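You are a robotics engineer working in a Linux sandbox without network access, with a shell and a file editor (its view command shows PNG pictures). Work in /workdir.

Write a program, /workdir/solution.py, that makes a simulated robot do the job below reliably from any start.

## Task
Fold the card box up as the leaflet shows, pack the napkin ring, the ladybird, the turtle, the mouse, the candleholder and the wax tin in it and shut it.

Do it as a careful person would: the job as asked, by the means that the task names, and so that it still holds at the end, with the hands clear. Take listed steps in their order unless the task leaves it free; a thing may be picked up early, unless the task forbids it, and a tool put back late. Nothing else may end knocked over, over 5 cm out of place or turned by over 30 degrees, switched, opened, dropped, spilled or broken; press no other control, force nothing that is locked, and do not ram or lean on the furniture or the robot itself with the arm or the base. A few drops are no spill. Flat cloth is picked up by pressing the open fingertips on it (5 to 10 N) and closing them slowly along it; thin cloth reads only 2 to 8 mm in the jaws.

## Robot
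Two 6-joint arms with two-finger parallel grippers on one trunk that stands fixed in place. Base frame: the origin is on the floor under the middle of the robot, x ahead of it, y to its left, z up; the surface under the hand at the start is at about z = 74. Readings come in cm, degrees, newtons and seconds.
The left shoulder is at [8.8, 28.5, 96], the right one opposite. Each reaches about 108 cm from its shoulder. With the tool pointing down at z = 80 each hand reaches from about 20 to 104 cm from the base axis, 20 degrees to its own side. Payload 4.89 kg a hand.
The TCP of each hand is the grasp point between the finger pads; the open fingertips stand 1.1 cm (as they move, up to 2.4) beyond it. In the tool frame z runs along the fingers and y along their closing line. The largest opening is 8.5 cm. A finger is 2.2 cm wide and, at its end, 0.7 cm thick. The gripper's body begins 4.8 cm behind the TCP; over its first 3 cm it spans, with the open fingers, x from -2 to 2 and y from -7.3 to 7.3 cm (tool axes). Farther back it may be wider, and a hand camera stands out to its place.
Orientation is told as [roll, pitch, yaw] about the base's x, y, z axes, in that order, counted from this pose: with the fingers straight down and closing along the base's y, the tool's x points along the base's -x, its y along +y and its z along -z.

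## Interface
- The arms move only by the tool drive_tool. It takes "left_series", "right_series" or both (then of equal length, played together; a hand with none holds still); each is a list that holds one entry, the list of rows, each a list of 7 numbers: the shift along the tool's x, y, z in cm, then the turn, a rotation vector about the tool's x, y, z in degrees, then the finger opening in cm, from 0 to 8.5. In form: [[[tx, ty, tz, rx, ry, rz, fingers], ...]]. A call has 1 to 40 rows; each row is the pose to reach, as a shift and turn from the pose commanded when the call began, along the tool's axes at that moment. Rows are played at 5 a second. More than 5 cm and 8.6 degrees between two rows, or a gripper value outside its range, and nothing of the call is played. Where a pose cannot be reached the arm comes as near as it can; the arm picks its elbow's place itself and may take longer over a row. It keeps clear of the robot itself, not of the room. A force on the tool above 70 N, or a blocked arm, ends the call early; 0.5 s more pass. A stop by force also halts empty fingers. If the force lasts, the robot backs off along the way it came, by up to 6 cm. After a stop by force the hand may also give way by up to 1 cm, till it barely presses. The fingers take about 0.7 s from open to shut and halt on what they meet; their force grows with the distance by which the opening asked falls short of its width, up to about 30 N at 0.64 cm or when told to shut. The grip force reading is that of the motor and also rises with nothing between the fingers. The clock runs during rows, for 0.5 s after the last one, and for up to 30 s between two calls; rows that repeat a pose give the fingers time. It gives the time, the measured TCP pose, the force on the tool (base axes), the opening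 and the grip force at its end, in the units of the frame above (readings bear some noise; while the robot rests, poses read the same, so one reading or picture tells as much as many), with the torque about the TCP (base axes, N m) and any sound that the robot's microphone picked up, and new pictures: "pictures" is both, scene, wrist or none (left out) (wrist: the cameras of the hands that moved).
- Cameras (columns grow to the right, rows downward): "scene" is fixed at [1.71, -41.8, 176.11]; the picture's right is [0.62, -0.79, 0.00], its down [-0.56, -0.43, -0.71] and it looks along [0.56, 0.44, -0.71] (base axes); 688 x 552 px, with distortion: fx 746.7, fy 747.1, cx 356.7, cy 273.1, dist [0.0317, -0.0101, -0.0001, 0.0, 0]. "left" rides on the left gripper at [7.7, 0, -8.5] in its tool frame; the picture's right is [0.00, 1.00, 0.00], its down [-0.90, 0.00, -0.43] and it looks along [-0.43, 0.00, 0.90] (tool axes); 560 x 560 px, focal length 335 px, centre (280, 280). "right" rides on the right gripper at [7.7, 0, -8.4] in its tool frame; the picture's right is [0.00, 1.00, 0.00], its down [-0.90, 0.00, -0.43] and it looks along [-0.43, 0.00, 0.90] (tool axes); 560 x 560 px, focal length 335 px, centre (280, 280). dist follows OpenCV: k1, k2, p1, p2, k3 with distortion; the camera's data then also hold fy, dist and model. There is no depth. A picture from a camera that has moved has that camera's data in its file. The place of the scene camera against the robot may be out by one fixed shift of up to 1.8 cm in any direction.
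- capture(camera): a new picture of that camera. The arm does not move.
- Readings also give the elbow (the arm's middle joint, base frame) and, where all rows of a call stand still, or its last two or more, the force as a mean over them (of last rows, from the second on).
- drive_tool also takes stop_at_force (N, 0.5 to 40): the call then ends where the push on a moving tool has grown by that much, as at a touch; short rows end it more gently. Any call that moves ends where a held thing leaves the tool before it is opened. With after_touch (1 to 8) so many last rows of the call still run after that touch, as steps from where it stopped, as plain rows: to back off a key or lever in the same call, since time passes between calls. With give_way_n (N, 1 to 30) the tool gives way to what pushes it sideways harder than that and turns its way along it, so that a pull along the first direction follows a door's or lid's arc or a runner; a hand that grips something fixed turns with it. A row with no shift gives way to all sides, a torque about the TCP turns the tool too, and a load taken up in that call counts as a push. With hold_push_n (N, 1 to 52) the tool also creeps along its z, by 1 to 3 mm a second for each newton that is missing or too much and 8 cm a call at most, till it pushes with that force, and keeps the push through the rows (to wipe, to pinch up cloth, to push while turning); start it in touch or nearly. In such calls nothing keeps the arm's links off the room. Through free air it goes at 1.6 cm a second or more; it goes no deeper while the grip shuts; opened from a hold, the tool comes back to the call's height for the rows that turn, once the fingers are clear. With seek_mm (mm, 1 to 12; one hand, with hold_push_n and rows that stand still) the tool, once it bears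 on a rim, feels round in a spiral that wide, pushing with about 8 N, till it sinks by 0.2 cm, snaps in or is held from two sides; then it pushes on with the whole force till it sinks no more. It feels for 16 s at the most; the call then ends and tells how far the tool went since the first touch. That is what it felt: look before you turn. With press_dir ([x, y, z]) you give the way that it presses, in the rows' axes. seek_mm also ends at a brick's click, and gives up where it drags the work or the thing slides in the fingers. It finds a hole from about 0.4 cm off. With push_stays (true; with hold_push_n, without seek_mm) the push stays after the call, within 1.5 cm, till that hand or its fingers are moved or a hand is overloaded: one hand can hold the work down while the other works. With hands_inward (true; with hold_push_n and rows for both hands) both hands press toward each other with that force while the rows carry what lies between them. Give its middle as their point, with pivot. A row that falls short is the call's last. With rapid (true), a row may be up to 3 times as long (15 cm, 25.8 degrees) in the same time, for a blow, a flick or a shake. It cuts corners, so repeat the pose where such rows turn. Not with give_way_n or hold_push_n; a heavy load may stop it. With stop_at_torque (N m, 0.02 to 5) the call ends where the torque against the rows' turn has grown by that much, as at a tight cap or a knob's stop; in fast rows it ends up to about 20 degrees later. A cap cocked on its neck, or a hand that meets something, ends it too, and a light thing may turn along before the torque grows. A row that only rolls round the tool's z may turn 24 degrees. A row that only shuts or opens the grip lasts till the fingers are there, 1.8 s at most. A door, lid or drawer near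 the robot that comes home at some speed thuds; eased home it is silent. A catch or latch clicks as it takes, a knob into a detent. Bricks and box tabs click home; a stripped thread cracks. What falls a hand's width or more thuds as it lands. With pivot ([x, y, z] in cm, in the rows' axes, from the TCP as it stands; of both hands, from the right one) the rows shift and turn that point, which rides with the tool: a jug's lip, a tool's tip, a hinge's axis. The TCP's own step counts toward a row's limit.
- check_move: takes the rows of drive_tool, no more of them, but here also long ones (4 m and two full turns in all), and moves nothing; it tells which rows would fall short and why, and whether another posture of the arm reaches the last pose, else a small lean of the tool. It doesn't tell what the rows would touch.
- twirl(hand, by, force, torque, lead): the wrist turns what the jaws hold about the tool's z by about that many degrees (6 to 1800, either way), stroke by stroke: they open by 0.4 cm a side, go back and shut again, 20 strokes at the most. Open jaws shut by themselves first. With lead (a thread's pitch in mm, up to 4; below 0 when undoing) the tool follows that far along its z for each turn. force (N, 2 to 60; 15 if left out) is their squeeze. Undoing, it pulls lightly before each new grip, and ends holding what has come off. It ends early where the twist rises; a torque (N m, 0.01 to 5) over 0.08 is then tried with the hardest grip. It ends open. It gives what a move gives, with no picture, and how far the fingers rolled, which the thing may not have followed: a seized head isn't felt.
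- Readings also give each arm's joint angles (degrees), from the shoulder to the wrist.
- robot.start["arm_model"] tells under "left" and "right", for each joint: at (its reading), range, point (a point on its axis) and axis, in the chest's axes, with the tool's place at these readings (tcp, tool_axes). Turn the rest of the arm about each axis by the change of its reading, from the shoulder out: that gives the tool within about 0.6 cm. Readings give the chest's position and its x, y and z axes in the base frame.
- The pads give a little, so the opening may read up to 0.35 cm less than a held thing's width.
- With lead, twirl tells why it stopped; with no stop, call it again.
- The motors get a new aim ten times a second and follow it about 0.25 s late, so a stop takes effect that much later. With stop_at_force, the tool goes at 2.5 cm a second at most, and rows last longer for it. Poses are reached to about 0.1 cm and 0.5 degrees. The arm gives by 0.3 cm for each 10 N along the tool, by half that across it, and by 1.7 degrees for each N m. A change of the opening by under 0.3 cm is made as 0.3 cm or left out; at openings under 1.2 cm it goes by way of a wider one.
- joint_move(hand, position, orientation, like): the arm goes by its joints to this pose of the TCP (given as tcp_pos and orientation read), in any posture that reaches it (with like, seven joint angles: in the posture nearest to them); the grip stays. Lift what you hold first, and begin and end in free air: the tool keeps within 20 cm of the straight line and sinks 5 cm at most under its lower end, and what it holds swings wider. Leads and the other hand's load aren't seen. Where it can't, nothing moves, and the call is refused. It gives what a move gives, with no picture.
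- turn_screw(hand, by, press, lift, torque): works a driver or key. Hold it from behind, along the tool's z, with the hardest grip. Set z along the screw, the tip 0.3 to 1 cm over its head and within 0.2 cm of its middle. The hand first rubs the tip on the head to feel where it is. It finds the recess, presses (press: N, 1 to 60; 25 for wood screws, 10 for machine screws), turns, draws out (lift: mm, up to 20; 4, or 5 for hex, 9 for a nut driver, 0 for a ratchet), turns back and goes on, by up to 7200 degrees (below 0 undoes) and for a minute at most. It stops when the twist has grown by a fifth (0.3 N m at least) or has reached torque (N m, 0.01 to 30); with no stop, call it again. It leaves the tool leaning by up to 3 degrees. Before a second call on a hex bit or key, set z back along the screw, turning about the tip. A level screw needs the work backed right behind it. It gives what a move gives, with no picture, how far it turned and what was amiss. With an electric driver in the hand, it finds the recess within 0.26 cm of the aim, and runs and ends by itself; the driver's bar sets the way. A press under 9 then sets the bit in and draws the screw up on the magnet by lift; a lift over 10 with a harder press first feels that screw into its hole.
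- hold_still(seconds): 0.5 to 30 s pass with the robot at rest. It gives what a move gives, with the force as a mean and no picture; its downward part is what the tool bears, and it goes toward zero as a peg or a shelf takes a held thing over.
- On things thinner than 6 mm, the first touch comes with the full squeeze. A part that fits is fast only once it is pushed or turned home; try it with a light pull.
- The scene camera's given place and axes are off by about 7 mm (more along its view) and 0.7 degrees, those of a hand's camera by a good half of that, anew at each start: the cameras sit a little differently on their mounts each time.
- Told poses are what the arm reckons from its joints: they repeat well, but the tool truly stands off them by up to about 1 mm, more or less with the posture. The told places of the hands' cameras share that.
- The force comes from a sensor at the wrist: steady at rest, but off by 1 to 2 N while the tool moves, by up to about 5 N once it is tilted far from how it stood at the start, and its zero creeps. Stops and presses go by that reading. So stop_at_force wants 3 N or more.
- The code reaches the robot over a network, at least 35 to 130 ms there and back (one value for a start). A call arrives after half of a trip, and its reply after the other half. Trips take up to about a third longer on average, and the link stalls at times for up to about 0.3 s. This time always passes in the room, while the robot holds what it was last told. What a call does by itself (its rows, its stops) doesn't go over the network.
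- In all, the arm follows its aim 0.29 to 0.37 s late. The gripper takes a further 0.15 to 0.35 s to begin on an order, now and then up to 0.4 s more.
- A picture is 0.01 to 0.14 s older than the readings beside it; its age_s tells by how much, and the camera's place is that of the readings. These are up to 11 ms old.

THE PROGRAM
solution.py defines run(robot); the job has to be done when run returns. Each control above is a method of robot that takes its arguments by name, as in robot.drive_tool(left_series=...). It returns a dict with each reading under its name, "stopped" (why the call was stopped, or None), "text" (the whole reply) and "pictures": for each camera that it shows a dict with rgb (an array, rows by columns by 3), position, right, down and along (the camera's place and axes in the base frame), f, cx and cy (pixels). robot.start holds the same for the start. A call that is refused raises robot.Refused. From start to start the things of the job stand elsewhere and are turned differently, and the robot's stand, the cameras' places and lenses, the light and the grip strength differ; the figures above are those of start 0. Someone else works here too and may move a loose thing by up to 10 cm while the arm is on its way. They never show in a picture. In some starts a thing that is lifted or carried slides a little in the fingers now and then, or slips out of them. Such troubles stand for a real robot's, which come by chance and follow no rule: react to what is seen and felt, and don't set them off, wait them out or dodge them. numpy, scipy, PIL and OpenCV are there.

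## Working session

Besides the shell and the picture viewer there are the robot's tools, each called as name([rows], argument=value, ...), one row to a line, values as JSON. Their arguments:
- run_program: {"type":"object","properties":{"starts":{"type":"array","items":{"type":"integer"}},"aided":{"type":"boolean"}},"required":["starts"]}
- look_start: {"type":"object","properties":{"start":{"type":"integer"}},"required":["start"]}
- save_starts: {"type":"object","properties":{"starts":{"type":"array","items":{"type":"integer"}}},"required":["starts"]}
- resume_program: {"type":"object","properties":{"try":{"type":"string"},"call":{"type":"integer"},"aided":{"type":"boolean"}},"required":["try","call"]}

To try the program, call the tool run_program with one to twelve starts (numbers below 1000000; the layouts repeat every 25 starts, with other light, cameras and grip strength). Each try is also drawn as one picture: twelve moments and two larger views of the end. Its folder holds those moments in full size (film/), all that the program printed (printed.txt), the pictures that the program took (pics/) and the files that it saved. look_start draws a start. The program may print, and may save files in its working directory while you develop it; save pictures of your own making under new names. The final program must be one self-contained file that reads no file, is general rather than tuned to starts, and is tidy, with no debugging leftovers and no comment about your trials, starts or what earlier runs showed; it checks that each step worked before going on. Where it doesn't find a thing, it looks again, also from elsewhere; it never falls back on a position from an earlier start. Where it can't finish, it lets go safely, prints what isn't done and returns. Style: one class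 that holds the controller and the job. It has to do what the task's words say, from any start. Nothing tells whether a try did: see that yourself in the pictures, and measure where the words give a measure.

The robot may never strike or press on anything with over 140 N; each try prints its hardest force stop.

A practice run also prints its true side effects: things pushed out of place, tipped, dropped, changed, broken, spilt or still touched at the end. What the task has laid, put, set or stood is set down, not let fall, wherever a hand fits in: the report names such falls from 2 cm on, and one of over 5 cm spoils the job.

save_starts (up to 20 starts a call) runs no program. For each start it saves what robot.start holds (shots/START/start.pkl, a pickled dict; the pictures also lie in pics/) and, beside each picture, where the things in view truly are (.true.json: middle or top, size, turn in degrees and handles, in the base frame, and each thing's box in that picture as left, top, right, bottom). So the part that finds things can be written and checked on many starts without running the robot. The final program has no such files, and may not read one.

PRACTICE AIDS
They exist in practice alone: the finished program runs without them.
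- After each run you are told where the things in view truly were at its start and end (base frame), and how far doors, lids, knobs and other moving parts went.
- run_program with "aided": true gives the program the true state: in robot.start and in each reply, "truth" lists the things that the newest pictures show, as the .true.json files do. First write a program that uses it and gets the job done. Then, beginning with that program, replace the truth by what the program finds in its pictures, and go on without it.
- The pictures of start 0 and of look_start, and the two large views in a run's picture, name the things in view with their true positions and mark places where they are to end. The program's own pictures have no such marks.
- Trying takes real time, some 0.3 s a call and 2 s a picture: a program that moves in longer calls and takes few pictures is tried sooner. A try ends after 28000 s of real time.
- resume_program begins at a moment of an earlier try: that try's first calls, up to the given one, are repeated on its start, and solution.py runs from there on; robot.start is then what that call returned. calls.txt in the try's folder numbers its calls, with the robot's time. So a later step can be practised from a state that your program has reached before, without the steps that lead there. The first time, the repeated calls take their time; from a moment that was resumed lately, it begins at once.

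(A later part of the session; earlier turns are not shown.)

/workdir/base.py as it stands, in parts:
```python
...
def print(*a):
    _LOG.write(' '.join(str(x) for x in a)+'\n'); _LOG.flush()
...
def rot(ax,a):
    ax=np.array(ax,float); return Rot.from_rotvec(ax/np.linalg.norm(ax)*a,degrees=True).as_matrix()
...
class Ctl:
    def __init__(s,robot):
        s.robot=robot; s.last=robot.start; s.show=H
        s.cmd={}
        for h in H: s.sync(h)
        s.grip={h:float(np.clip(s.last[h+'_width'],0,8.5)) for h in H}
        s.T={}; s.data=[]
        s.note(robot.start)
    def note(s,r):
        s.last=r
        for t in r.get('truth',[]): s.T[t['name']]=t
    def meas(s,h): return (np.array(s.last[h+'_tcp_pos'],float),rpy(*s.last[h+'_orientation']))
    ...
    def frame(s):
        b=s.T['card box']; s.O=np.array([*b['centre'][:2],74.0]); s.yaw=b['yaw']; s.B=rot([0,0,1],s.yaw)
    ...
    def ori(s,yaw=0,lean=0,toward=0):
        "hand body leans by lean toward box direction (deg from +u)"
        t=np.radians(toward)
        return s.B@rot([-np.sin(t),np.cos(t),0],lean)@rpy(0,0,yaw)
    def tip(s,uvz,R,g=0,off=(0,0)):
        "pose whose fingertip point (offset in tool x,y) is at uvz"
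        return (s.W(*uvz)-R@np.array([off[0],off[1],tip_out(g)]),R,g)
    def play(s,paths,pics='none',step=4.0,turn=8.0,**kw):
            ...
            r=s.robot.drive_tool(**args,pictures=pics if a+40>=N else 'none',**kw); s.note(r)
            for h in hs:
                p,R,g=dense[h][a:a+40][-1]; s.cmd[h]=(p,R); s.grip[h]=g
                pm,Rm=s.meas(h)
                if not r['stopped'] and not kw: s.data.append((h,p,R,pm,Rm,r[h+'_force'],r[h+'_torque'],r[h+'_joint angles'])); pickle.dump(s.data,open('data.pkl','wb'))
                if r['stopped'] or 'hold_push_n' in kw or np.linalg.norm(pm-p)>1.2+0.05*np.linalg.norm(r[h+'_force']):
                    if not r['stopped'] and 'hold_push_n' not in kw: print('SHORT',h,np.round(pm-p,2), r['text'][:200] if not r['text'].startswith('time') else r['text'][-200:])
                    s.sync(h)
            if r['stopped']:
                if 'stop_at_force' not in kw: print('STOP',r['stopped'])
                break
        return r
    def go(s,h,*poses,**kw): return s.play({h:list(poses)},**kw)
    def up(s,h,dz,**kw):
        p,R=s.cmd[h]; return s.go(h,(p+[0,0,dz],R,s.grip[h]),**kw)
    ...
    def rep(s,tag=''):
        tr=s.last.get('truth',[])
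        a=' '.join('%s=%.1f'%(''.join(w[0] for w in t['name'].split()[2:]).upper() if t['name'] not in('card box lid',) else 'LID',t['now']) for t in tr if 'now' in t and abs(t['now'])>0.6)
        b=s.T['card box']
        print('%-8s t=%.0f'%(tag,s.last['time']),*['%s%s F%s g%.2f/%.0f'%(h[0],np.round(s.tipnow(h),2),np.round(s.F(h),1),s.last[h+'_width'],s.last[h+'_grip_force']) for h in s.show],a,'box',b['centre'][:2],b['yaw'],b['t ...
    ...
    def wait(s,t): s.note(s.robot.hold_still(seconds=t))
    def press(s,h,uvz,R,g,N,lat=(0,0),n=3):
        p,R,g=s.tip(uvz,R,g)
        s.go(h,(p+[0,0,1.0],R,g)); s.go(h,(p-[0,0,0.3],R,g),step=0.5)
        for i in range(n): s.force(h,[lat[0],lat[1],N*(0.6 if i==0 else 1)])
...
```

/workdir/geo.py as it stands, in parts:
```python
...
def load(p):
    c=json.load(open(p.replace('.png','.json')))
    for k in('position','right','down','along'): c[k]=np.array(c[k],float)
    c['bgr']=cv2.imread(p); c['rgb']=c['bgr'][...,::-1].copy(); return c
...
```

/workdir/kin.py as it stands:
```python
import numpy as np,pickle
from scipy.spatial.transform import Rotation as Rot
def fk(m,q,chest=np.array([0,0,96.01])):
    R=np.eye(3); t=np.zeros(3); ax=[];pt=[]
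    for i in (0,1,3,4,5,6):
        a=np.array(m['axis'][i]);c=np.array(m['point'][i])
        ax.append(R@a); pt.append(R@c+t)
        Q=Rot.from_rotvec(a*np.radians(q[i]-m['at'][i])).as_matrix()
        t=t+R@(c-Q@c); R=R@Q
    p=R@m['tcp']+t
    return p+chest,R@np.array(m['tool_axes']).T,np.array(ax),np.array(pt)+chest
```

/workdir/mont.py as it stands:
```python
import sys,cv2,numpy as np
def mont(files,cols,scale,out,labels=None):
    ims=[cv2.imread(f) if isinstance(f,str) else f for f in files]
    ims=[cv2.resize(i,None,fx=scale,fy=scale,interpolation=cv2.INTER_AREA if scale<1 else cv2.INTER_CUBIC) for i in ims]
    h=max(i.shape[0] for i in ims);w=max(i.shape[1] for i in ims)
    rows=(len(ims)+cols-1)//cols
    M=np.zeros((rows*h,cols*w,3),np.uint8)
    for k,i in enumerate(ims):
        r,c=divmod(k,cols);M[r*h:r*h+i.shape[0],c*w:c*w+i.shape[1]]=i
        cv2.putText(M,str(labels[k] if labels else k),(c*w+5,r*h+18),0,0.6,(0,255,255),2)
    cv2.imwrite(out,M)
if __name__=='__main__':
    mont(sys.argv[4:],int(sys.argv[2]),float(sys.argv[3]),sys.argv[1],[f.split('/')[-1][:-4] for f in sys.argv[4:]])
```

```bash
cd /workdir && cat > fitc.py <<'E'
import sys,pickle,numpy as np
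from kin import *
np.set_printoptions(suppress=True,linewidth=200,precision=4)
s=pickle.load(open('/workdir/shots/3/start.pkl','rb'))
A=[];b=[]
for f in sys.argv[1:]:
  for h,p,R,pm,Rm,F,T,q in pickle.load(open(f,'rb')):
    if np.linalg.norm(F)<3: continue
    pp,RR,ax,pt=fk(s['arm_model'][h],q)
    J=np.vstack([np.cross(ax,pm-pt).T/100,ax.T])
    tau=J.T@np.r_[F,T]
    dx=np.r_[(pm-p)/100,Rot.from_matrix(Rm@R.T).as_rotvec()]
    w=np.array([100,100,100,20,20,20]); z=Rm[:,2]; F=np.array(F)
    ex=np.array([np.r_[z*(z@F),0,0,0],np.r_[F-z*(z@F),0,0,0],np.r_[0,0,0,T]]).T
    A.append(np.c_[J*tau,ex]*w[:,None]);b.append(dx*w)
A=np.vstack(A);b=np.concatenate(b)
from scipy.optimize import nnls
for cols in (range(9),[6,7,8]):
  c=nnls(A[:,cols],b)[0];print('c',c*1000);r=(A[:,cols]@c-b).reshape(-1,6);print(r.std(0),r.mean(0),len(r))
E
python3 fitc.py runs/01[567]*/data.pkl
```

```text
c [ 0.3611  0.331   0.2021  1.6187  1.4993  2.9873  0.286   0.1584 25.3637]
[0.0542 0.0559 0.0766 0.0666 0.076  0.0416] [ 0.0051 -0.0438  0.0148  0.0154  0.0055  0.0263] 76
c [ 0.4843  0.367  30.8566]
[0.1778 0.1121 0.2596 0.0746 0.1568 0.0516] [-0.1156 -0.1014 -0.0167 -0.0335  0.0735  0.015 ] 76
```

```bash
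cd /workdir && python3 - <<'E'
s=open('base.py').read()
s=s[:s.index('    def press(s,h')]
s=s.replace("            if r['stopped']:\n                if 'stop_at_force' not in kw: print('STOP',r['stopped'])\n","            if r['stopped']:\n                if 'left the tool' in r['stopped']: return s.play({h:paths[h][-1:] for h in hs},pics,step,turn,**kw)\n                if 'stop_at_force' not in kw: print('STOP',r['stopped'])\n")
s=s.replace("s.last=robot.start;","s.last=robot.start; s.arm=pickle.load(open('/workdir/shots/3/start.pkl','rb'))['arm_model'] if 'arm_model' not in robot.start else robot.start['arm_model'];")
s+='''    def comp(s,h):
        m=s.arm[h]; q=s.last[h+'_joint angles']; R=np.eye(3); t=np.zeros(3); ax=[];pt=[]
        for i in (0,1,3,4,5,6):
            a=np.array(m['axis'][i]);c=np.array(m['point'][i]); ax.append(R@a); pt.append(R@c+t)
            Q=rot(a,q[i]-m['at'][i]); t=t+R@(c-Q@c); R=R@Q
        J=np.cross(ax,R@m['tcp']+t-np.array(pt)).T/100; z=s.meas(h)[1][:,2]
        return 0.1*(J*[.36,.33,.25,1.6,1.5,1.5])@J.T+0.0158*np.eye(3)+0.013*np.outer(z,z)
    def press(s,h,uv,R,g,N,lat=(0,0),z=0.3):
        p,R,g=s.tip((*uv,z+1.1*abs(R[2,0])),R,g)
        s.go(h,(p+[0,0,0.5],R,g))
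        q=p-s.comp(h)@s.B@np.array([*lat,N])
        s.go(h,(p,R,g),(q,R,g),step=0.4)
    def force(s,h,Fd):
        p,R=s.cmd[h]; e=np.array(s.last[h+'_force'])-s.B@np.array(Fd,float)
        q=p+s.comp(h)@e
        s.go(h,(q,R,s.grip[h]),(q,R,s.grip[h]))
    def flap(s,h,c0,out,L,yaw,top,F=15,lean=2):
        c0=np.array(c0,float); out=np.array(out,float)
        R=s.ori(yaw,lean,np.degrees(np.arctan2(-out[1],-out[0]))); inn=R.T@s.B@np.r_[-out,0]
        off=(0,0.65*np.sign(inn[1]))
        T=lambda r,z:s.tip((*(c0+out*r),z),R,0,off)
        push=lambda: s.F(h)[:2]@out
        s.go(h,T(L+0.8,7),T(L+0.8,1)); s.go(h,T(L+0.8,-0.1),T(L-0.5,-0.1),step=0.3)
        r=L-0.5
        for i in range(6):
            if push()>F*0.9: break
            r-=np.clip((F-push())/27,0.05,0.4)
            s.go(h,T(r,-0.1),step=0.3)
        s.rep('push %.2f'%r)
        pre=L-r; z=-0.1
        for z1 in np.linspace(0,L*0.76,6)[1:]:
            s.go(h,*[T(np.sqrt(L*L-x*x)-pre,x) for x in np.linspace(z,z1,7)[1:]]); z=z1
            if push()<2: s.rep('POP'); return False
            pre+=np.clip((F-push())/30,-0.05,0.1)
        s.rep('lift')
        sh=0; rr=z
        s.go(h,T(0.6,z),step=0.3); s.rep('a86')
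        arc=lambda a:T(rr*np.cos(np.radians(a))+0.15*np.sin(np.radians(a))-sh,0.15+rr*np.sin(np.radians(a))-0.15*np.cos(np.radians(a)))
        s.go(h,*[arc(a) for a in np.linspace(90,top,12)],arc(top)); s.rep('top')
        s.go(h,*[arc(a) for a in np.linspace(top,90,5)],T(2,rr),T(2,8)); s.rep('rel')
'''
open('base.py','w').write(s)
E
cat base.py > solution.py; cat >> solution.py <<'E'
def run(robot):
    c=Ctl(robot); c.frame()
    Rr=c.ori(90,35,-90)
    c.play({'right':[c.tip((2,-2,12),Rr,5)],'left':[c.tip((-15.5,2.5,12),c.ori(-90))]})
    c.press('right',(2,-2),Rr,5,33,(5,0)); c.rep('hold')
    c.frame()
    c.flap('left',(-9.15,2.5),(-1,0),4.8,-90,142)
    c.go('left',c.tip((-10,14,16),c.ori(-90)),c.tip((15,14,16),c.ori(-90)))
    c.up('right',3); c.press('right',(-2,-2),Rr,5,33,(-5,0)); c.rep('hold'); c.frame()
    c.flap('left',(9.15,2.5),(1,0),4.8,-90,142)
E
```

```text
(no output)
```

run_program(starts=[3], aided=true)

```text
start 3: the program ran to its end; ended at 60 s after 31 calls; force stops 0; side effects: order box is still touched; picture: runs/018_start3/film.png
truly, at the start (base frame, cm): card box middle [75.4, 12.0, 74.1], turned -6.0 degrees; napkin ring middle [67.6, -29.0, 75.0], turned 23.0 degrees; card box inside top [75.4, 12.2, 74.3], turned -6.0 degrees; ladybird middle [64.8, -10.8, 74.9], turned -47.0 degrees; turtle middle [84.8, -27.3, 74.9], turned -127.0 degrees; mouse middle [85.8, -11.8, 75.0], turned 107.0 degrees; candleholder middle [74.7, -22.2, 75.0], turned 144.0 degrees; wax tin middle [73.8, -13.3, 74.9], turned -23.0 degrees; card box left side middle [63.9, 13.1, 74.1], turned to 0.0 degrees (shut 90.0, open 0.0); card box left back ear middle [65.0, 24.1, 74.1], turned to 0.0 degrees (shut 90.0, open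 0.0); card box left front ear middle [62.8, 1.9, 74.1], turned to -0.0 degrees (shut 90.0, open 0.0); card box left lid wing middle [67.0, 34.9, 74.1], turned to 0.0 degrees (shut 90.0, open 0.0); card box back wall middle [76.5, 23.0, 74.1], turned to -0.0 degrees (shut 90.0, open 0.0); card box lid middle [77.5, 33.5, 74.1], turned to 0.0 degrees (shut 90.0, open 0.0); card box front wall middle [74.3, 1.0, 74.1], turned to -0.0 degrees (shut 90.0, open 0.0); card box wall top middle [74.1, -1.7, 74.1], turned to -0.0 degrees (shut 90.0, open 0.0)
truly, at the end (base frame, cm): card box middle [75.3, 12.0, 74.1], turned -6.0 degrees; napkin ring middle [67.6, -29.0, 75.0], turned 23.0 degrees; card box inside top [75.3, 12.1, 74.3], turned -6.0 degrees; ladybird middle [64.8, -10.8, 74.9], turned -47.0 degrees; turtle middle [84.8, -27.3, 74.9], turned -127.0 degrees; mouse middle [85.8, -11.8, 75.0], turned 107.0 degrees; candleholder middle [74.7, -22.2, 75.0], turned 144.0 degrees; wax tin middle [73.8, -13.3, 74.9], turned -23.0 degrees; card box front wall middle [74.2, 0.9, 74.1], turned to 0.0 degrees (shut 90.0, open 0.0); card box right side middle [85.2, 11.0, 76.4], turned to 69.7 degrees (shut 90.0, open 0.0); card box left side middle [65.3, 12.9, 76.4], turned to 69.2 degrees (shut 90.0, open 0.0); card box wall top middle [73.9, -1.8, 74.2], turned to -0.0 degrees (shut 90.0, open 0.0); card box left front ear middle [64.2, 1.8, 76.4], turned to -0.4 degrees (shut 90.0, open 0.0); card box right back ear middle [86.3, 21.9, 76.4], turned to -1.2 degrees (shut 90.0, open 0.0); card box inner wall middle [73.7, -4.5, 74.2], turned to -0.0 degrees (shut 90.0, open 0.0); card box right front ear middle [84.2, -0.2, 76.4], turned to -1.2 degrees (shut 90.0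, open 0.0)
truly, parts that move: card box left side turns from 90 (shut) to 0 (open) degrees: 0 at the start, 0 to 134.3 on the way, 69.2 at the end; card box left back ear turns from 90 (shut) to 0 (open) degrees: 0 at the start, -0.4 to 0 on the way, -0.4 at the end; card box left front ear turns from 90 (shut) to 0 (open) degrees: -0 at the start, -0.4 to -0 on the way, -0.4 at the end; card box left lid wing turns from 90 (shut) to 0 (open) degrees: 0 at the start, 0 to 0 on the way, 0 at the end; card box back wall turns from 90 (shut) to 0 (open) degrees: -0 at the start, -0 to 0.2 on the way, 0.2 at the end; card box lid turns from 90 (shut) to 0 (open) degrees: 0 at the start, 0 to 0 on the way, 0 at the end; card box front wall turns from 90 (shut) to 0 (open) degrees: -0 at the start, -0 to -0 on the way, 0 at the end; card box wall top turns from 90 (shut) to 0 (open) degrees: -0 at the start, -0 to -0 on the way, -0 at the end
```

```bash
cd /workdir && ./L 300
```

```text
/workdir/runs/018_start3
hold     t=7 l[-15.55   2.55  12.05] F[-0.1 -0.2 -0.2] g0.00/33 r[ 1.94 -1.92  0.94] F[ 2.7  1.2 32. ] g5.24/9  box [75.4, 12.0] -6.0 
push 3.99 t=12 l[-14.37   2.51   0.05] F[-15.4  -0.1   5.8] g0.00/32 r[ 1.89 -1.92  0.94] F[ 3.2  1.4 31.3] g5.24/10  box [75.4, 12.0] -6.0 
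lift     t=22 l[-12.34   2.54   3.85] F[-10.7  -0.3   5.9] g0.00/32 r[ 1.94 -1.94  0.93] F[ 3.7  1.1 31.1] g5.24/9 LS=53.2 box [75.5, 12.0] -6.0 
a86      t=24 l[-10.64   2.55   4.57] F[-9.8  2.1 19.9] g0.00/32 r[ 1.92 -1.95  0.92] F[ 4.2  1.2 30.8] g5.24/10 LS=75.6 box [75.5, 12.0] -6.0 
top      t=27 l[-6.81  2.53  3.12] F[3.9 0.6 9.9] g0.00/33 r[ 1.92 -1.95  0.92] F[ 2.6  0.6 31.6] g5.24/10 LS=134.3 box [75.5, 12.0] -6.0 
rel      t=30 l[-11.79   2.49   8.01] F[ 0.1 -0.1 -0.5] g0.00/32 r[ 1.92 -1.95  0.92] F[ 1.8  0.5 32.3] g5.24/9 LS=69.3 box [75.5, 12.0] -6.0 
hold     t=38 l[14.97 14.05 16.03] F[ 0.1 -0.3 -0.1] g0.00/32 r[-2.01 -2.03  0.92] F[-2.7 -0.6 31.6] g5.17/6 LS=69.2 box [75.4, 11.9] -6.0 
push 4.23 t=43 l[14.39  2.6   0.1 ] F[14.2 -0.3  0.1] g0.00/33 r[-2.05 -1.92  0.93] F[-4.3 -1.1 32.3] g5.17/8 LS=69.2 box [75.3, 12.0] -6.0 
lift     t=52 l[12.28  2.63  4.01] F[ 8.5 -0.3  3.9] g0.00/32 r[-2.07 -1.93  0.93] F[-4.5 -1.4 32. ] g5.17/8 RS=55.5 LS=69.2 box [75.3, 12.0] -6.0 
a86      t=54 l[10.74  2.6   4.67] F[ 8.4  0.3 14.4] g0.00/32 r[-2.08 -1.92  0.94] F[-3.8 -1.  31.5] g5.17/7 RS=75.3 LS=69.2 box [75.3, 12.0] -6.0 
top      t=58 l[6.87 2.51 3.11] F[-4.   0.9  9.9] g0.00/33 r[-2.08 -1.93  0.93] F[-3.7 -1.  31.5] g5.17/7 RS=134.8 LS=69.2 RBE=-0.9 RFE=-0.9 box [75.3, 12.0] -6.0 
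rel      t=60 l[11.74  2.53  8.08] F[-0.1 -0.4 -0.8] g0.00/32 r[-2.07 -1.93  0.93] F[-4.6 -1.6 31.9] g5.17/7 RS=69.7 LS=69.2 RBE=-1.2 RFE=-1.2 box [75.3, 12.0] -6.0 
```

```bash
cd /workdir && cat >> base.py <<'E'
    def over(s,h,c0,out,L,yaw,top,dwell=2,lean=2,a0=60):
        c0=np.array(c0,float); out=np.array(out,float)
        R=s.ori(yaw,lean,np.degrees(np.arctan2(-out[1],-out[0]))); inn=R.T@s.B@np.r_[-out,0]
        off=(0,0.65*np.sign(inn[1]))
        T=lambda r,z:s.tip((*(c0+out*r),z),R,0,off)
        def arc(a):
            A=np.radians(a); rr=L-np.interp(a,[100,125],[0.4,0.9])
            if a<90: return T(L*np.cos(A)+0.15*np.sin(A),0.15+L*np.sin(A)-0.15*np.cos(A)-0.4)
            return T(rr*np.cos(A)+0.15*np.sin(A),0.15+rr*np.sin(A)-0.15*np.cos(A))
        s.go(h,T(L*np.cos(np.radians(a0))+0.5,L+2),arc(a0))
        s.go(h,*[arc(a) for a in np.linspace(a0,top,14)],arc(top)); s.rep('top')
        if dwell: s.wait(dwell); s.rep('dwell%.1f'%dwell)
        s.go(h,*[arc(a) for a in np.linspace(top,70,6)],T(2.5,L+3)); s.rep('rel')
E
sed -i 's/^    def note(s,r):/    def keep(s,h,g):\n        p,R=s.meas(h); s.cmd[h]=(p-s.comp(h)@np.array(s.last[h+"_force"]),R); s.grip[h]=g\n    def note(s,r):/' base.py
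cat base.py > solution.py; cat >> solution.py <<'E'
def run(robot):
    c=Ctl(robot); c.frame(); c.grip['left']=0; c.show=['left']
    c.over('left',(9.15,2.5),(1,0),4.8,-90,135,0,a0=55)
    c.over('left',(9.15,2.5),(1,0),4.8,-90,135,1)
    c.over('left',(9.15,2.5),(1,0),4.8,-90,135,4)
    c.over('left',(9.15,2.5),(1,0),4.8,-90,135,10)
    c.wait(20);c.rep('wait')
    c.over('left',(9.15,2.5),(1,0),4.8,-90,143,4)
E
```

```text
(no output)
```

resume_program(try="018_start3", call=31, aided=true)

```text
start 3: the program ran to its end; ended at 136 s after 20 calls; force stops 0; side effects: order box is still touched; picture: runs/019_start3/film.png
truly, at the start (base frame, cm): card box middle [75.4, 12.0, 74.1], turned -6.0 degrees; napkin ring middle [67.6, -29.0, 75.0], turned 23.0 degrees; card box inside top [75.4, 12.2, 74.3], turned -6.0 degrees; ladybird middle [64.8, -10.8, 74.9], turned -47.0 degrees; turtle middle [84.8, -27.3, 74.9], turned -127.0 degrees; mouse middle [85.8, -11.8, 75.0], turned 107.0 degrees; candleholder middle [74.7, -22.2, 75.0], turned 144.0 degrees; wax tin middle [73.8, -13.3, 74.9], turned -23.0 degrees; card box left side middle [63.9, 13.1, 74.1], turned to 0.0 degrees (shut 90.0, open 0.0); card box left back ear middle [65.0, 24.1, 74.1], turned to 0.0 degrees (shut 90.0, open 0.0); card box left front ear middle [62.8, 1.9, 74.1], turned to -0.0 degrees (shut 90.0, open 0.0); card box left lid wing middle [67.0, 34.9, 74.1], turned to 0.0 degrees (shut 90.0, open 0.0); card box back wall middle [76.5, 23.0, 74.1], turned to -0.0 degrees (shut 90.0, open 0.0); card box lid middle [77.5, 33.5, 74.1], turned to 0.0 degrees (shut 90.0, open 0.0); card box front wall middle [74.3, 1.0, 74.1], turned to -0.0 degrees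 (shut 90.0, open 0.0); card box wall top middle [74.1, -1.7, 74.1], turned to -0.0 degrees (shut 90.0, open 0.0)
truly, at the end (base frame, cm): card box middle [75.4, 11.9, 74.1], turned -6.0 degrees; napkin ring middle [67.6, -29.0, 75.0], turned 23.0 degrees; card box inside top [75.4, 12.1, 74.3], turned -6.0 degrees; ladybird middle [64.8, -10.8, 74.9], turned -47.0 degrees; turtle middle [84.8, -27.3, 74.9], turned -127.0 degrees; mouse middle [85.8, -11.8, 75.0], turned 107.0 degrees; candleholder middle [74.7, -22.2, 75.0], turned 144.0 degrees; wax tin middle [73.8, -13.3, 74.9], turned -23.0 degrees; card box right side middle [84.9, 11.0, 76.5], turned to 80.5 degrees (shut 90.0, open 0.0); card box front wall middle [74.3, 0.9, 74.2], turned to 0.0 degrees (shut 90.0, open 0.0); card box left side middle [65.4, 12.9, 76.4], turned to 69.2 degrees (shut 90.0, open 0.0); card box wall top middle [74.0, -1.8, 74.2], turned to -0.0 degrees (shut 90.0, open 0.0); card box left front ear middle [64.3, 1.7, 76.4], turned to -0.4 degrees (shut 90.0, open 0.0); card box right back ear middle [86.0, 22.0, 76.5], turned to -0.7 degrees (shut 90.0, open 0.0); card box inner wall middle [73.7, -4.5, 74.2], turned to -0.0 degrees (shut 90.0, open 0.0); card box right front ear middle [83.8, -0.2, 76.5], turned to -0.7 degrees (shut 90.0, open 0.0)
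truly, parts that move: card box left side turns from 90 (shut) to 0 (open) degrees: 0 at the start, 0 to 134.3 on the way, 69.2 at the end; card box left back ear turns from 90 (shut) to 0 (open) degrees: 0 at the start, -0.4 to 0 on the way, -0.4 at the end; card box left front ear turns from 90 (shut) to 0 (open) degrees: -0 at the start, -0.4 to -0 on the way, -0.4 at the end; card box left lid wing turns from 90 (shut) to 0 (open) degrees: 0 at the start, 0 to 0 on the way, 0 at the end; card box back wall turns from 90 (shut) to 0 (open) degrees: -0 at the start, -0 to 0.2 on the way, 0.2 at the end; card box lid turns from 90 (shut) to 0 (open) degrees: 0 at the start, 0 to 0 on the way, 0 at the end; card box front wall turns from 90 (shut) to 0 (open) degrees: -0 at the start, -0 to -0 on the way, 0 at the end; card box wall top turns from 90 (shut) to 0 (open) degrees: -0 at the start, -0 to -0 on the way, -0 at the end
```

```bash
cd /workdir && ./L 300
```

```text
/workdir/runs/019_start3
top      t=64 l[7.11 2.48 3.37] F[-1.8  0.6  7.6] g0.00/33 RS=130.6 LS=69.2 RBE=-1.2 RFE=-1.2 box [75.3, 12.0] -6.0 
rel      t=67 l[12.3   2.51  7.78] F[-0.1 -0.4 -0.4] g0.00/33 RS=71.7 LS=69.2 RBE=-1.2 RFE=-1.2 box [75.3, 12.0] -6.0 
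top      t=71 l[7.14 2.48 3.37] F[-2.4  0.7  7.2] g0.00/32 RS=130.8 LS=69.2 RBE=-1.2 RFE=-1.2 box [75.3, 12.0] -6.0 
dwell1.0 t=73 l[7.13 2.48 3.36] F[-2.7  0.5  7.1] g0.00/33 RS=130.9 LS=69.2 RBE=-1.2 RFE=-1.2 box [75.3, 12.0] -6.0 
rel      t=75 l[12.28  2.51  7.73] F[ 0.1 -0.2 -0.5] g0.00/33 RS=74.4 LS=69.2 RBE=-1.2 RFE=-1.2 box [75.3, 12.0] -6.0 
top      t=80 l[7.14 2.49 3.35] F[-1.5  0.3  6.9] g0.00/32 RS=130.8 LS=69.2 RBE=-1.2 RFE=-1.2 box [75.3, 12.0] -6.0 
dwell4.0 t=84 l[7.13 2.48 3.34] F[-1.5  0.1  6.9] g0.00/33 RS=131.0 LS=69.2 RBE=-1.2 RFE=-1.2 box [75.3, 12.0] -6.0 
rel      t=86 l[12.29  2.59  7.79] F[-0.1 -0.1 -0.3] g0.00/32 RS=75.9 LS=69.2 RBE=-1.2 RFE=-1.2 box [75.3, 11.9] -6.0 
top      t=91 l[7.16 2.46 3.32] F[-2.1  0.8  7.3] g0.00/32 RS=131.1 LS=69.2 RBE=-1.2 RFE=-1.2 box [75.3, 11.9] -6.0 
dwell10.0 t=102 l[7.16 2.44 3.3 ] F[-1.9  0.6  7. ] g0.00/32 RS=131.6 LS=69.2 RBE=-1.1 RFE=-1.2 box [75.3, 11.9] -6.0 
rel      t=104 l[12.3   2.57  7.73] F[ 0.1 -0.2 -0.6] g0.00/32 RS=76.7 LS=69.2 RBE=-1.1 RFE=-1.1 box [75.3, 11.9] -6.0 
wait     t=124 l[12.3   2.53  7.81] F[-0.  -0.5 -0.5] g0.00/32 RS=76.7 LS=69.2 RBE=-1.1 RFE=-1.1 box [75.4, 11.9] -6.0 
top      t=129 l[6.85 2.47 2.96] F[ 1.1 -1.4  7.8] g0.00/32 RS=137.8 LS=69.2 RBE=-6.0 RFE=-6.0 box [75.4, 11.9] -6.0 
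dwell4.0 t=134 l[6.83 2.48 2.93] F[ 0.8 -1.4  7.5] g0.00/32 RS=138.2 LS=69.2 RBE=-7.7 RFE=-7.7 box [75.4, 11.9] -6.0 
rel      t=136 l[12.26  2.56  7.78] F[ 0.  -0.3 -0.4] g0.00/32 RS=80.5 LS=69.2 RBE=-0.7 RFE=-0.7 box [75.4, 11.9] -6.0 
```

```bash
cd /workdir && cat >> base.py <<'E'
    def ear(s,h,su,sv,top,R,dwell=2,r=3.4,z=2.5):
        hinge=np.array([su*9.15,sv*8.32]); Rb=s.B.T@R
        def P(a,z=z):
            A=np.radians(a); e=np.array([-su*np.sin(A),sv*np.cos(A)]); n=np.array([su*np.cos(A),sv*np.sin(A)])
            nx,ny,nz=np.abs(Rb.T@np.r_[n,0]); sup=max(1.1*nx+0.65*ny,0.75*nx+1.3*ny)
            return s.tip((*(hinge+r*e+(0.15+sup)*n),z),R)
        s.go(h,P(-20,8),P(-20))
        s.go(h,*[P(a) for a in np.linspace(-10,top,18)],*[P(top)]*int(dwell*5+1)); s.rep('top')
        s.go(h,*[P(a) for a in np.linspace(top,65,6)],P(65,8)); s.rep('rel')
E
cat base.py > solution.py; cat >> solution.py <<'E'
def run(robot):
    c=Ctl(robot); c.frame(); c.grip['left']=0; c.grip['right']=5; c.show=['left']
    Rr=c.ori(90,35,-90)
    c.over('left',(9.15,2.5),(1,0),4.8,-90,152,4,a0=55)
    c.go('left',c.tip((15,14,16),c.ori(-90)),c.tip((-12,14,16),c.ori(-90)))
    c.up('right',3); c.press('right',(2,-2),Rr,5,25,(0,0)); c.frame()
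    c.over('left',(-9.15,2.5),(-1,0),4.8,-90,152,4,a0=55)
    c.up('right',3); c.press('right',(0,-5),Rr,5,15,(0,0)); c.frame()
    c.ear('left',-1,1,145,c.ori(0))
    c.ear('left',1,1,145,c.ori(0),3)
    c.go('left',c.tip((0,14,12),c.ori(0),4))
    c.up('right',8); c.go('right',c.tip((0,-16,12),c.ori(0)))
    c.press('left',(0,6),c.ori(-90,20,90),4,20); c.frame(); c.show=['right']
    c.ear('right',-1,-1,135,c.ori(0))
    c.ear('right',1,-1,135,c.ori(0))
    c.go('right',c.tip((-4,-14,16),c.ori(0),8.5),pics='both')
E
```

```text
(no output)
```

resume_program(try="018_start3", call=31, aided=true)

```text
start 3: the program ran to its end; ended at 155 s after 35 calls; force stops 0; side effects: order box is still touched; picture: runs/020_start3/film.png
truly, at the start (base frame, cm): card box middle [75.4, 12.0, 74.1], turned -6.0 degrees; napkin ring middle [67.6, -29.0, 75.0], turned 23.0 degrees; card box inside top [75.4, 12.2, 74.3], turned -6.0 degrees; ladybird middle [64.8, -10.8, 74.9], turned -47.0 degrees; turtle middle [84.8, -27.3, 74.9], turned -127.0 degrees; mouse middle [85.8, -11.8, 75.0], turned 107.0 degrees; candleholder middle [74.7, -22.2, 75.0], turned 144.0 degrees; wax tin middle [73.8, -13.3, 74.9], turned -23.0 degrees; card box left side middle [63.9, 13.1, 74.1], turned to 0.0 degrees (shut 90.0, open 0.0); card box left back ear middle [65.0, 24.1, 74.1], turned to 0.0 degrees (shut 90.0, open 0.0); card box left front ear middle [62.8, 1.9, 74.1], turned to -0.0 degrees (shut 90.0, open 0.0); card box left lid wing middle [67.0, 34.9, 74.1], turned to 0.0 degrees (shut 90.0, open 0.0); card box back wall middle [76.5, 23.0, 74.1], turned to -0.0 degrees (shut 90.0, open 0.0); card box lid middle [77.5, 33.5, 74.1], turned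 to 0.0 degrees (shut 90.0, open 0.0); card box front wall middle [74.3, 1.0, 74.1], turned to -0.0 degrees (shut 90.0, open 0.0); card box wall top middle [74.1, -1.7, 74.1], turned to -0.0 degrees (shut 90.0, open 0.0)
truly, at the end (base frame, cm): card box middle [75.1, 11.8, 74.1], turned -5.0 degrees; napkin ring middle [67.6, -29.0, 75.0], turned 23.0 degrees; card box inside top [75.1, 11.9, 74.3], turned -5.0 degrees; ladybird middle [64.8, -10.8, 74.9], turned -47.0 degrees; turtle middle [84.8, -27.3, 74.9], turned -127.0 degrees; mouse middle [85.8, -11.8, 75.0], turned 107.0 degrees; candleholder middle [74.7, -22.2, 75.0], turned 144.0 degrees; wax tin middle [73.8, -13.3, 74.9], turned -23.0 degrees; card box back wall middle [76.2, 22.8, 74.1], turned to 0.2 degrees (shut 90.0, open 0.0); card box right back ear middle [83.0, 19.9, 77.0], turned to 78.2 degrees (shut 90.0, open 0.0); card box left side middle [65.6, 12.7, 76.5], turned to 80.7 degrees (shut 90.0, open 0.0); card box right side middle [84.7, 10.8, 76.5], turned to 78.6 degrees (shut 90.0, open 0.0); card box lid middle [77.2, 33.3, 74.2], turned to -0.1 degrees (shut 90.0, open 0.0); card box left front ear middle [67.4, 3.2, 77.0], turned to 71.1 degrees (shut 90.0, open 0.0); card box wall top middle [73.8, -2.0, 74.2], turned to 0.0 degrees (shut 90.0, open 0.0); card box inner wall middle [73.5, -4.7, 74.2], turned to 0.0 degrees (shut 90.0, open 0.0)
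truly, parts that move: card box left side turns from 90 (shut) to 0 (open) degrees: 0 at the start, 0 to 144.4 on the way, 80.7 at the end; card box left back ear turns from 90 (shut) to 0 (open) degrees: 0 at the start, -22.8 to 139.1 on the way, 77.1 at the end; card box left front ear turns from 90 (shut) to 0 (open) degrees: -0 at the start, -0 to 71.1 on the way, 71.1 at the end; card box left lid wing turns from 90 (shut) to 0 (open) degrees: 0 at the start, 0 to 0 on the way, 0 at the end; card box back wall turns from 90 (shut) to 0 (open) degrees: -0 at the start, -0 to 0.2 on the way, 0.2 at the end; card box lid turns from 90 (shut) to 0 (open) degrees: 0 at the start, -0.1 to 0 on the way, -0.1 at the end; card box front wall turns from 90 (shut) to 0 (open) degrees: -0 at the start, -0 to 0.3 on the way, -0 at the end; card box wall top turns from 90 (shut) to 0 (open) degrees: -0 at the start, -0 to -0 on the way, 0 at the end
```

```bash
cd /workdir && ./L 300; ls runs/020_start3/pics; tail -n 2 runs/020_start3/calls.txt
```

```text
/workdir/runs/020_start3
top      t=64 l[6.54 2.49 2.72] F[ 3.1 -1.1 10.5] g0.00/33 RS=141.7 LS=69.2 RBE=-13.9 RFE=-14.0 box [75.3, 12.0] -6.0 
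dwell4.0 t=69 l[6.51 2.48 2.65] F[ 2.2 -0.9  9.6] g0.00/32 RS=143.0 LS=69.2 RBE=-19.0 RFE=-19.1 box [75.3, 12.0] -6.0 
rel      t=71 l[12.28  2.58  7.74] F[-0.5 -0.5 -0.5] g0.00/32 RS=83.2 LS=69.2 RBE=-6.2 RFE=-6.2 box [75.3, 12.0] -6.0 
top      t=84 l[-6.43  2.52  2.63] F[-5.   0.5 11. ] g0.00/32 LS=142.9 RS=83.1 LBE=-17.0 RFE=-6.2 RBE=-6.2 box [75.3, 11.9] -6.0 
dwell4.0 t=89 l[-6.38  2.53  2.53] F[-3.   0.4  9.2] g0.00/32 LS=144.4 RS=83.1 LBE=-22.8 RFE=-6.2 RBE=-6.2 box [75.3, 11.9] -6.0 
rel      t=91 l[-12.35   2.52   7.75] F[-0.1 -0.2 -0.7] g0.00/32 RS=83.1 LS=81.7 RFE=-6.2 LBE=-8.6 RBE=-6.2 box [75.3, 11.9] -6.0 
top      t=105 l[-5.91  6.4   2.43] F[ 0.4  0.4 -0.1] g0.00/33 LBE=139.1 LS=81.6 RFE=-6.2 RS=83.1 RBE=-6.2 box [75.3, 11.8] -6.0 
rel      t=108 l[-6.84 11.24  7.85] F[ 0.  -0.2 -0.5] g0.00/32 LBE=77.2 RFE=-6.2 RS=83.1 LS=79.7 box [75.3, 11.8] -6.0 
top      t=117 l[5.96 6.36 2.49] F[-0.7  0.  -0.1] g0.00/32 RBE=138.4 RS=80.8 RFE=-6.2 LS=79.7 LBE=77.2 box [75.1, 11.8] -5.0 
rel      t=120 l[ 6.79 11.28  7.91] F[-0.3 -0.3 -0.2] g0.00/32 RBE=78.3 RFE=-6.2 RS=79.0 LS=79.7 LBE=77.2 box [75.1, 11.8] -5.0 
top      t=139 r[-5.65 -7.1   2.54] F[ 1.2 -1.5  0. ] g0.00/36 LBE=77.2 RBE=78.3 LS=85.0 RS=79.0 box [75.1, 11.7] -5.0 
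rel      t=142 r[ -6.8  -11.21   8.06] F[ 0.3  0.2 -1.1] g0.00/36 LBE=77.2 RBE=78.3 LS=80.7 RS=79.0 box [75.1, 11.7] -5.0 
top      t=151 r[ 5.63 -7.06  2.5 ] F[-0.4 -0.7  0.4] g0.00/36 RFE=130.0 RBE=78.2 LBE=77.1 RS=82.0 LS=80.7 box [75.1, 11.8] -5.0 
rel      t=153 r[  6.82 -11.25   7.97] F[-0.   0.3 -0.3] g0.00/36 LBE=77.1 RBE=78.2 RFE=73.2 LS=80.7 RS=78.6 box [75.1, 11.8] -5.0 
089_right.json
089_right.png
089_scene.json
089_scene.png
65 153.2 s drive_tool
66 154.6 s drive_tool
```

```bash
cd /workdir && python3 mont.py v/a.png 2 1 runs/020_start3/pics/089_scene.png runs/020_start3/pics/089_right.png
```

```text
(no output)
```

View /workdir/v/a.png

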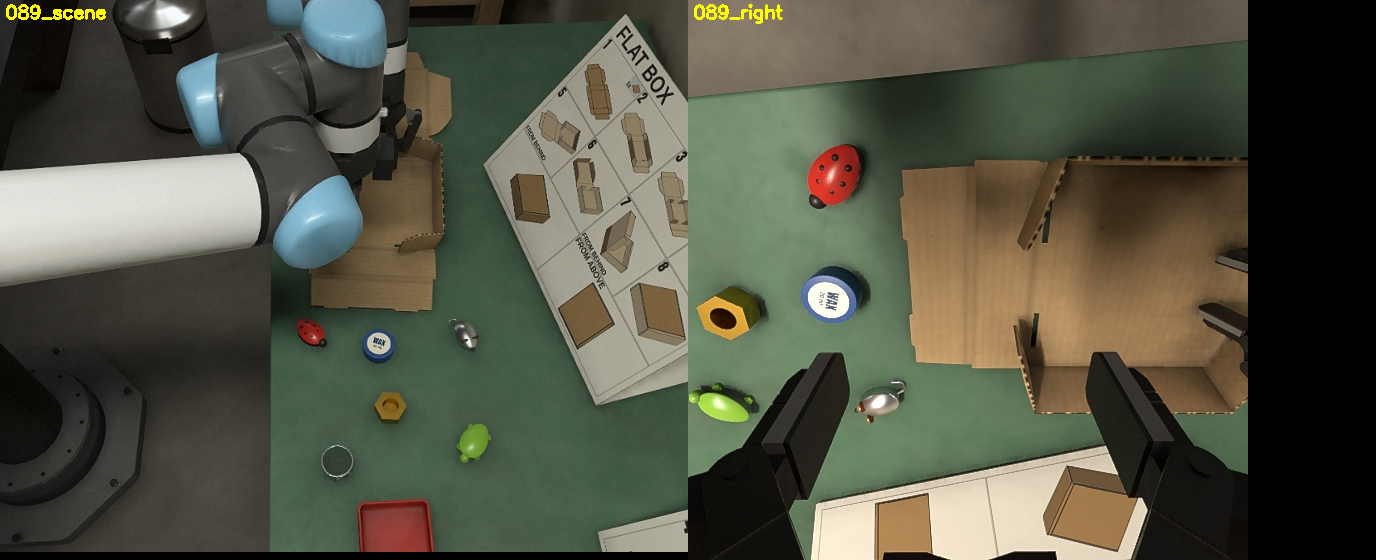

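```bash
cd /workdir && cat >> base.py <<'E'
    def front(s,h,F=9):
        R=s.ori(0,2,90); L=10.25
        def T(v,z,g=0): return s.tip((0,v,z),R,g,(0,g/2+0.65))
        push=lambda: -s.F(h)[1]
        r=L-0.3
        s.go(h,T(-8.65-L-0.7,8),T(-8.65-L-0.7,1)); s.go(h,T(-8.65-L-0.7,-0.1),T(-8.65-r,-0.1),step=0.3)
        for i in range(6):
            if push()>F*0.9: break
            r-=np.clip((F-push())/27,0.05,0.4)
            s.go(h,T(-8.65-r,-0.1),step=0.3)
        s.rep('push %.2f'%r); pre=L-r; z=-0.1
        for z1 in (0.6,1.5,2.8,4.2,5.6,7,8):
            s.go(h,*[T(-8.65-np.sqrt(L*L-x*x)+pre,x) for x in np.linspace(z,z1,7)[1:]]); z=z1; s.rep('lift')
            if push()<1: s.rep('POP'); return False
            pre+=np.clip((F-push())/30,-0.05,0.15)
        A=np.radians(np.linspace(55,90,10)); G=np.linspace(0,4.6,10)
        s.go(h,*[T(-8.65-L*np.cos(a)+0.6,L*np.sin(a)-0.6,g) for a,g in zip(A,G)]); s.rep('up')
        def C(b):
            B=np.radians(b); r=np.interp(b,[0,90],[4.9,4.2])
            return T(-8.65+r*np.sin(B)-0.15*np.cos(B),4.97+r*np.cos(B)+0.15*np.sin(B),4.6)
        for bs in ((20,30,40,50),(60,70,80,90)):
            s.go(h,*[C(b) for b in bs]); s.rep('roll')
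        S=lambda z,g,vo=-8.85:s.tip((0,vo+g/2,z),s.ori(0),g)
        s.go(h,S(4,4.2,-9.2),S(3.2,3.9),step=0.4); s.rep('down')
        s.go(h,S(2.2,3.5),step=0.3); s.rep('down')
        s.go(h,*[S(z,g) for z,g in zip(np.linspace(2.2,1.5,8),np.linspace(3.3,1.6,8))]); s.rep('close')
        p,R,_=S(1.3,1.0); s.go(h,(p,R,1.2),*[(p,R,0)]*6); s.rep('shut'); print(s.last['text'][-300:])
        s.go(h,*[(p,R,3)]*3); s.rep('open')
        s.go(h,S(8,3,-9.8)); s.rep('up')
E
cat base.py > solution.py; cat >> solution.py <<'E'
def run(robot):
    c=Ctl(robot); c.frame(); c.grip['left']=4; c.grip['right']=0; c.show=['right']
    c.front('right')
    c.go('right',c.tip((-4,-14,16),c.ori(0),8.5),pics='both'); c.rep('end')
E
```

```text
(no output)
```

resume_program(try="020_start3", call=66, aided=true)

```text
start 3: the program ran to its end; ended at 171 s after 10 calls; force stops 0; side effects: order box is still touched; picture: runs/021_start3/film.png
truly, at the start (base frame, cm): card box middle [75.4, 12.0, 74.1], turned -6.0 degrees; napkin ring middle [67.6, -29.0, 75.0], turned 23.0 degrees; card box inside top [75.4, 12.2, 74.3], turned -6.0 degrees; ladybird middle [64.8, -10.8, 74.9], turned -47.0 degrees; turtle middle [84.8, -27.3, 74.9], turned -127.0 degrees; mouse middle [85.8, -11.8, 75.0], turned 107.0 degrees; candleholder middle [74.7, -22.2, 75.0], turned 144.0 degrees; wax tin middle [73.8, -13.3, 74.9], turned -23.0 degrees; card box left side middle [63.9, 13.1, 74.1], turned to 0.0 degrees (shut 90.0, open 0.0); card box left back ear middle [65.0, 24.1, 74.1], turned to 0.0 degrees (shut 90.0, open 0.0); card box left front ear middle [62.8, 1.9, 74.1], turned to -0.0 degrees (shut 90.0, open 0.0); card box left lid wing middle [67.0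, 34.9, 74.1], turned to 0.0 degrees (shut 90.0, open 0.0); card box back wall middle [76.5, 23.0, 74.1], turned to -0.0 degrees (shut 90.0, open 0.0); card box lid middle [77.5, 33.5, 74.1], turned to 0.0 degrees (shut 90.0, open 0.0); card box front wall middle [74.3, 1.0, 74.1], turned to -0.0 degrees (shut 90.0, open 0.0); card box wall top middle [74.1, -1.7, 74.1], turned to -0.0 degrees (shut 90.0, open 0.0)
truly, at the end (base frame, cm): card box middle [75.1, 11.9, 74.1], turned -6.0 degrees; napkin ring middle [67.6, -29.0, 75.0], turned 23.0 degrees; card box inside top [75.1, 12.0, 74.3], turned -6.0 degrees; ladybird middle [64.8, -10.8, 74.9], turned -47.0 degrees; turtle middle [84.8, -27.3, 74.9], turned -127.0 degrees; mouse middle [85.8, -11.8, 75.0], turned 107.0 degrees; candleholder middle [74.7, -22.2, 75.0], turned 144.0 degrees; wax tin middle [73.8, -13.3, 74.9], turned -23.0 degrees; card box back wall middle [76.2, 22.9, 74.2], turned to 0.3 degrees (shut 90.0, open 0.0); card box right back ear middle [83.0, 20.0, 77.0], turned to 78.2 degrees (shut 90.0, open 0.0); card box left side middle [65.6, 12.8, 76.5], turned to 80.7 degrees (shut 90.0, open 0.0); card box right side middle [84.7, 10.9, 76.5], turned to 78.6 degrees (shut 90.0, open 0.0); card box lid middle [77.2, 33.4, 74.2], turned to -0.3 degrees (shut 90.0, open 0.0); card box left front ear middle [67.5, 3.3, 77.0], turned to 71.0 degrees (shut 90.0, open 0.0); card box wall top middle [73.8, -1.9, 74.2], turned to -0.7 degrees (shut 90.0, open 0.0); card box right front ear middle [81.1, 2.1, 77.1], turned to 73.1 degrees (shut 90.0, open 0.0)
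truly, parts that move: card box left side turns from 90 (shut) to 0 (open) degrees: 0 at the start, 0 to 144.4 on the way, 80.7 at the end; card box left back ear turns from 90 (shut) to 0 (open) degrees: 0 at the start, -22.8 to 139.1 on the way, 77.1 at the end; card box left front ear turns from 90 (shut) to 0 (open) degrees: -0 at the start, -0 to 71.1 on the way, 71 at the end; card box left lid wing turns from 90 (shut) to 0 (open) degrees: 0 at the start, 0 to 0 on the way, 0 at the end; card box back wall turns from 90 (shut) to 0 (open) degrees: -0 at the start, -0 to 0.3 on the way, 0.3 at the end; card box lid turns from 90 (shut) to 0 (open) degrees: 0 at the start, -0.3 to 0 on the way, -0.3 at the end; card box front wall turns from 90 (shut) to 0 (open) degrees: -0 at the start, -0 to 13.5 on the way, 0.7 at the end; card box wall top turns from 90 (shut) to 0 (open) degrees: -0 at the start, -0.7 to 11.8 on the way, -0.7 at the end
```

```bash
cd /workdir && ./L 300; d=$(ls -d runs/* | tail -1); tail -n 1 $d/calls.txt; python3 mont.py v/a.png 2 1 $d/pics/*.png
```

```text
/workdir/runs/021_start3
push 9.73 t=160 r[  0.07 -19.3    0.  ] F[-1.1 -8.1  2.5] g0.00/36 RBE=78.2 LS=80.7 RS=78.6 RFE=73.2 box [75.1, 11.8] -5.0 
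lift     t=162 r[  0.06 -19.21   0.48] F[-0.4 -7.4 -0.2] g0.00/36 IW=1.1 WT=1.3 RBE=78.2 FW=1.7 LS=80.7 RS=78.6 RFE=73.2 box [75.1, 11.8] -5.0 
lift     t=164 r[  0.05 -19.07   1.47] F[ 1.3 -6.6  0.6] g0.00/36 IW=3.6 WT=4.0 RBE=78.2 FW=4.7 LS=80.7 RS=78.6 RFE=73.2 box [75.1, 11.8] -6.0 
lift     t=166 r[  0.03 -18.69   2.79] F[ 0.4 -6.9  0.6] g0.00/36 IW=7.7 WT=8.4 RBE=78.2 FW=8.5 LS=80.7 RFE=73.2 RS=78.6 box [75.1, 11.9] -6.0 
lift     t=168 r[  0.02 -18.07   4.19] F[ 1.4 -4.6  0.4] g0.00/36 IW=10.7 WT=11.8 RBE=78.2 FW=13.5 RFE=73.2 LS=80.7 LFE=71.1 box [75.1, 11.9] -6.0 
lift     t=170 r[  0.01 -16.97   5.62] F[-0.4  0.1 -0.7] g0.00/36 RBE=78.2 WT=-0.7 FW=0.7 RFE=73.1 LFE=71.1 LS=80.7 box [75.1, 11.9] -6.0 
POP      t=170 r[  0.01 -16.97   5.62] F[-0.4  0.1 -0.7] g0.00/36 RBE=78.2 WT=-0.7 FW=0.7 RFE=73.1 LFE=71.1 LS=80.7 box [75.1, 11.9] -6.0 
end      t=171 r[ -4.02 -13.97  16.04] F[ 0.3 -0.2 -0.2] g8.47/0 RBE=78.2 LS=80.7 RS=78.6 LFE=71.0 WT=-0.7 RFE=73.1 box [75.1, 11.9] -6.0 
76 171.1 s drive_tool
```

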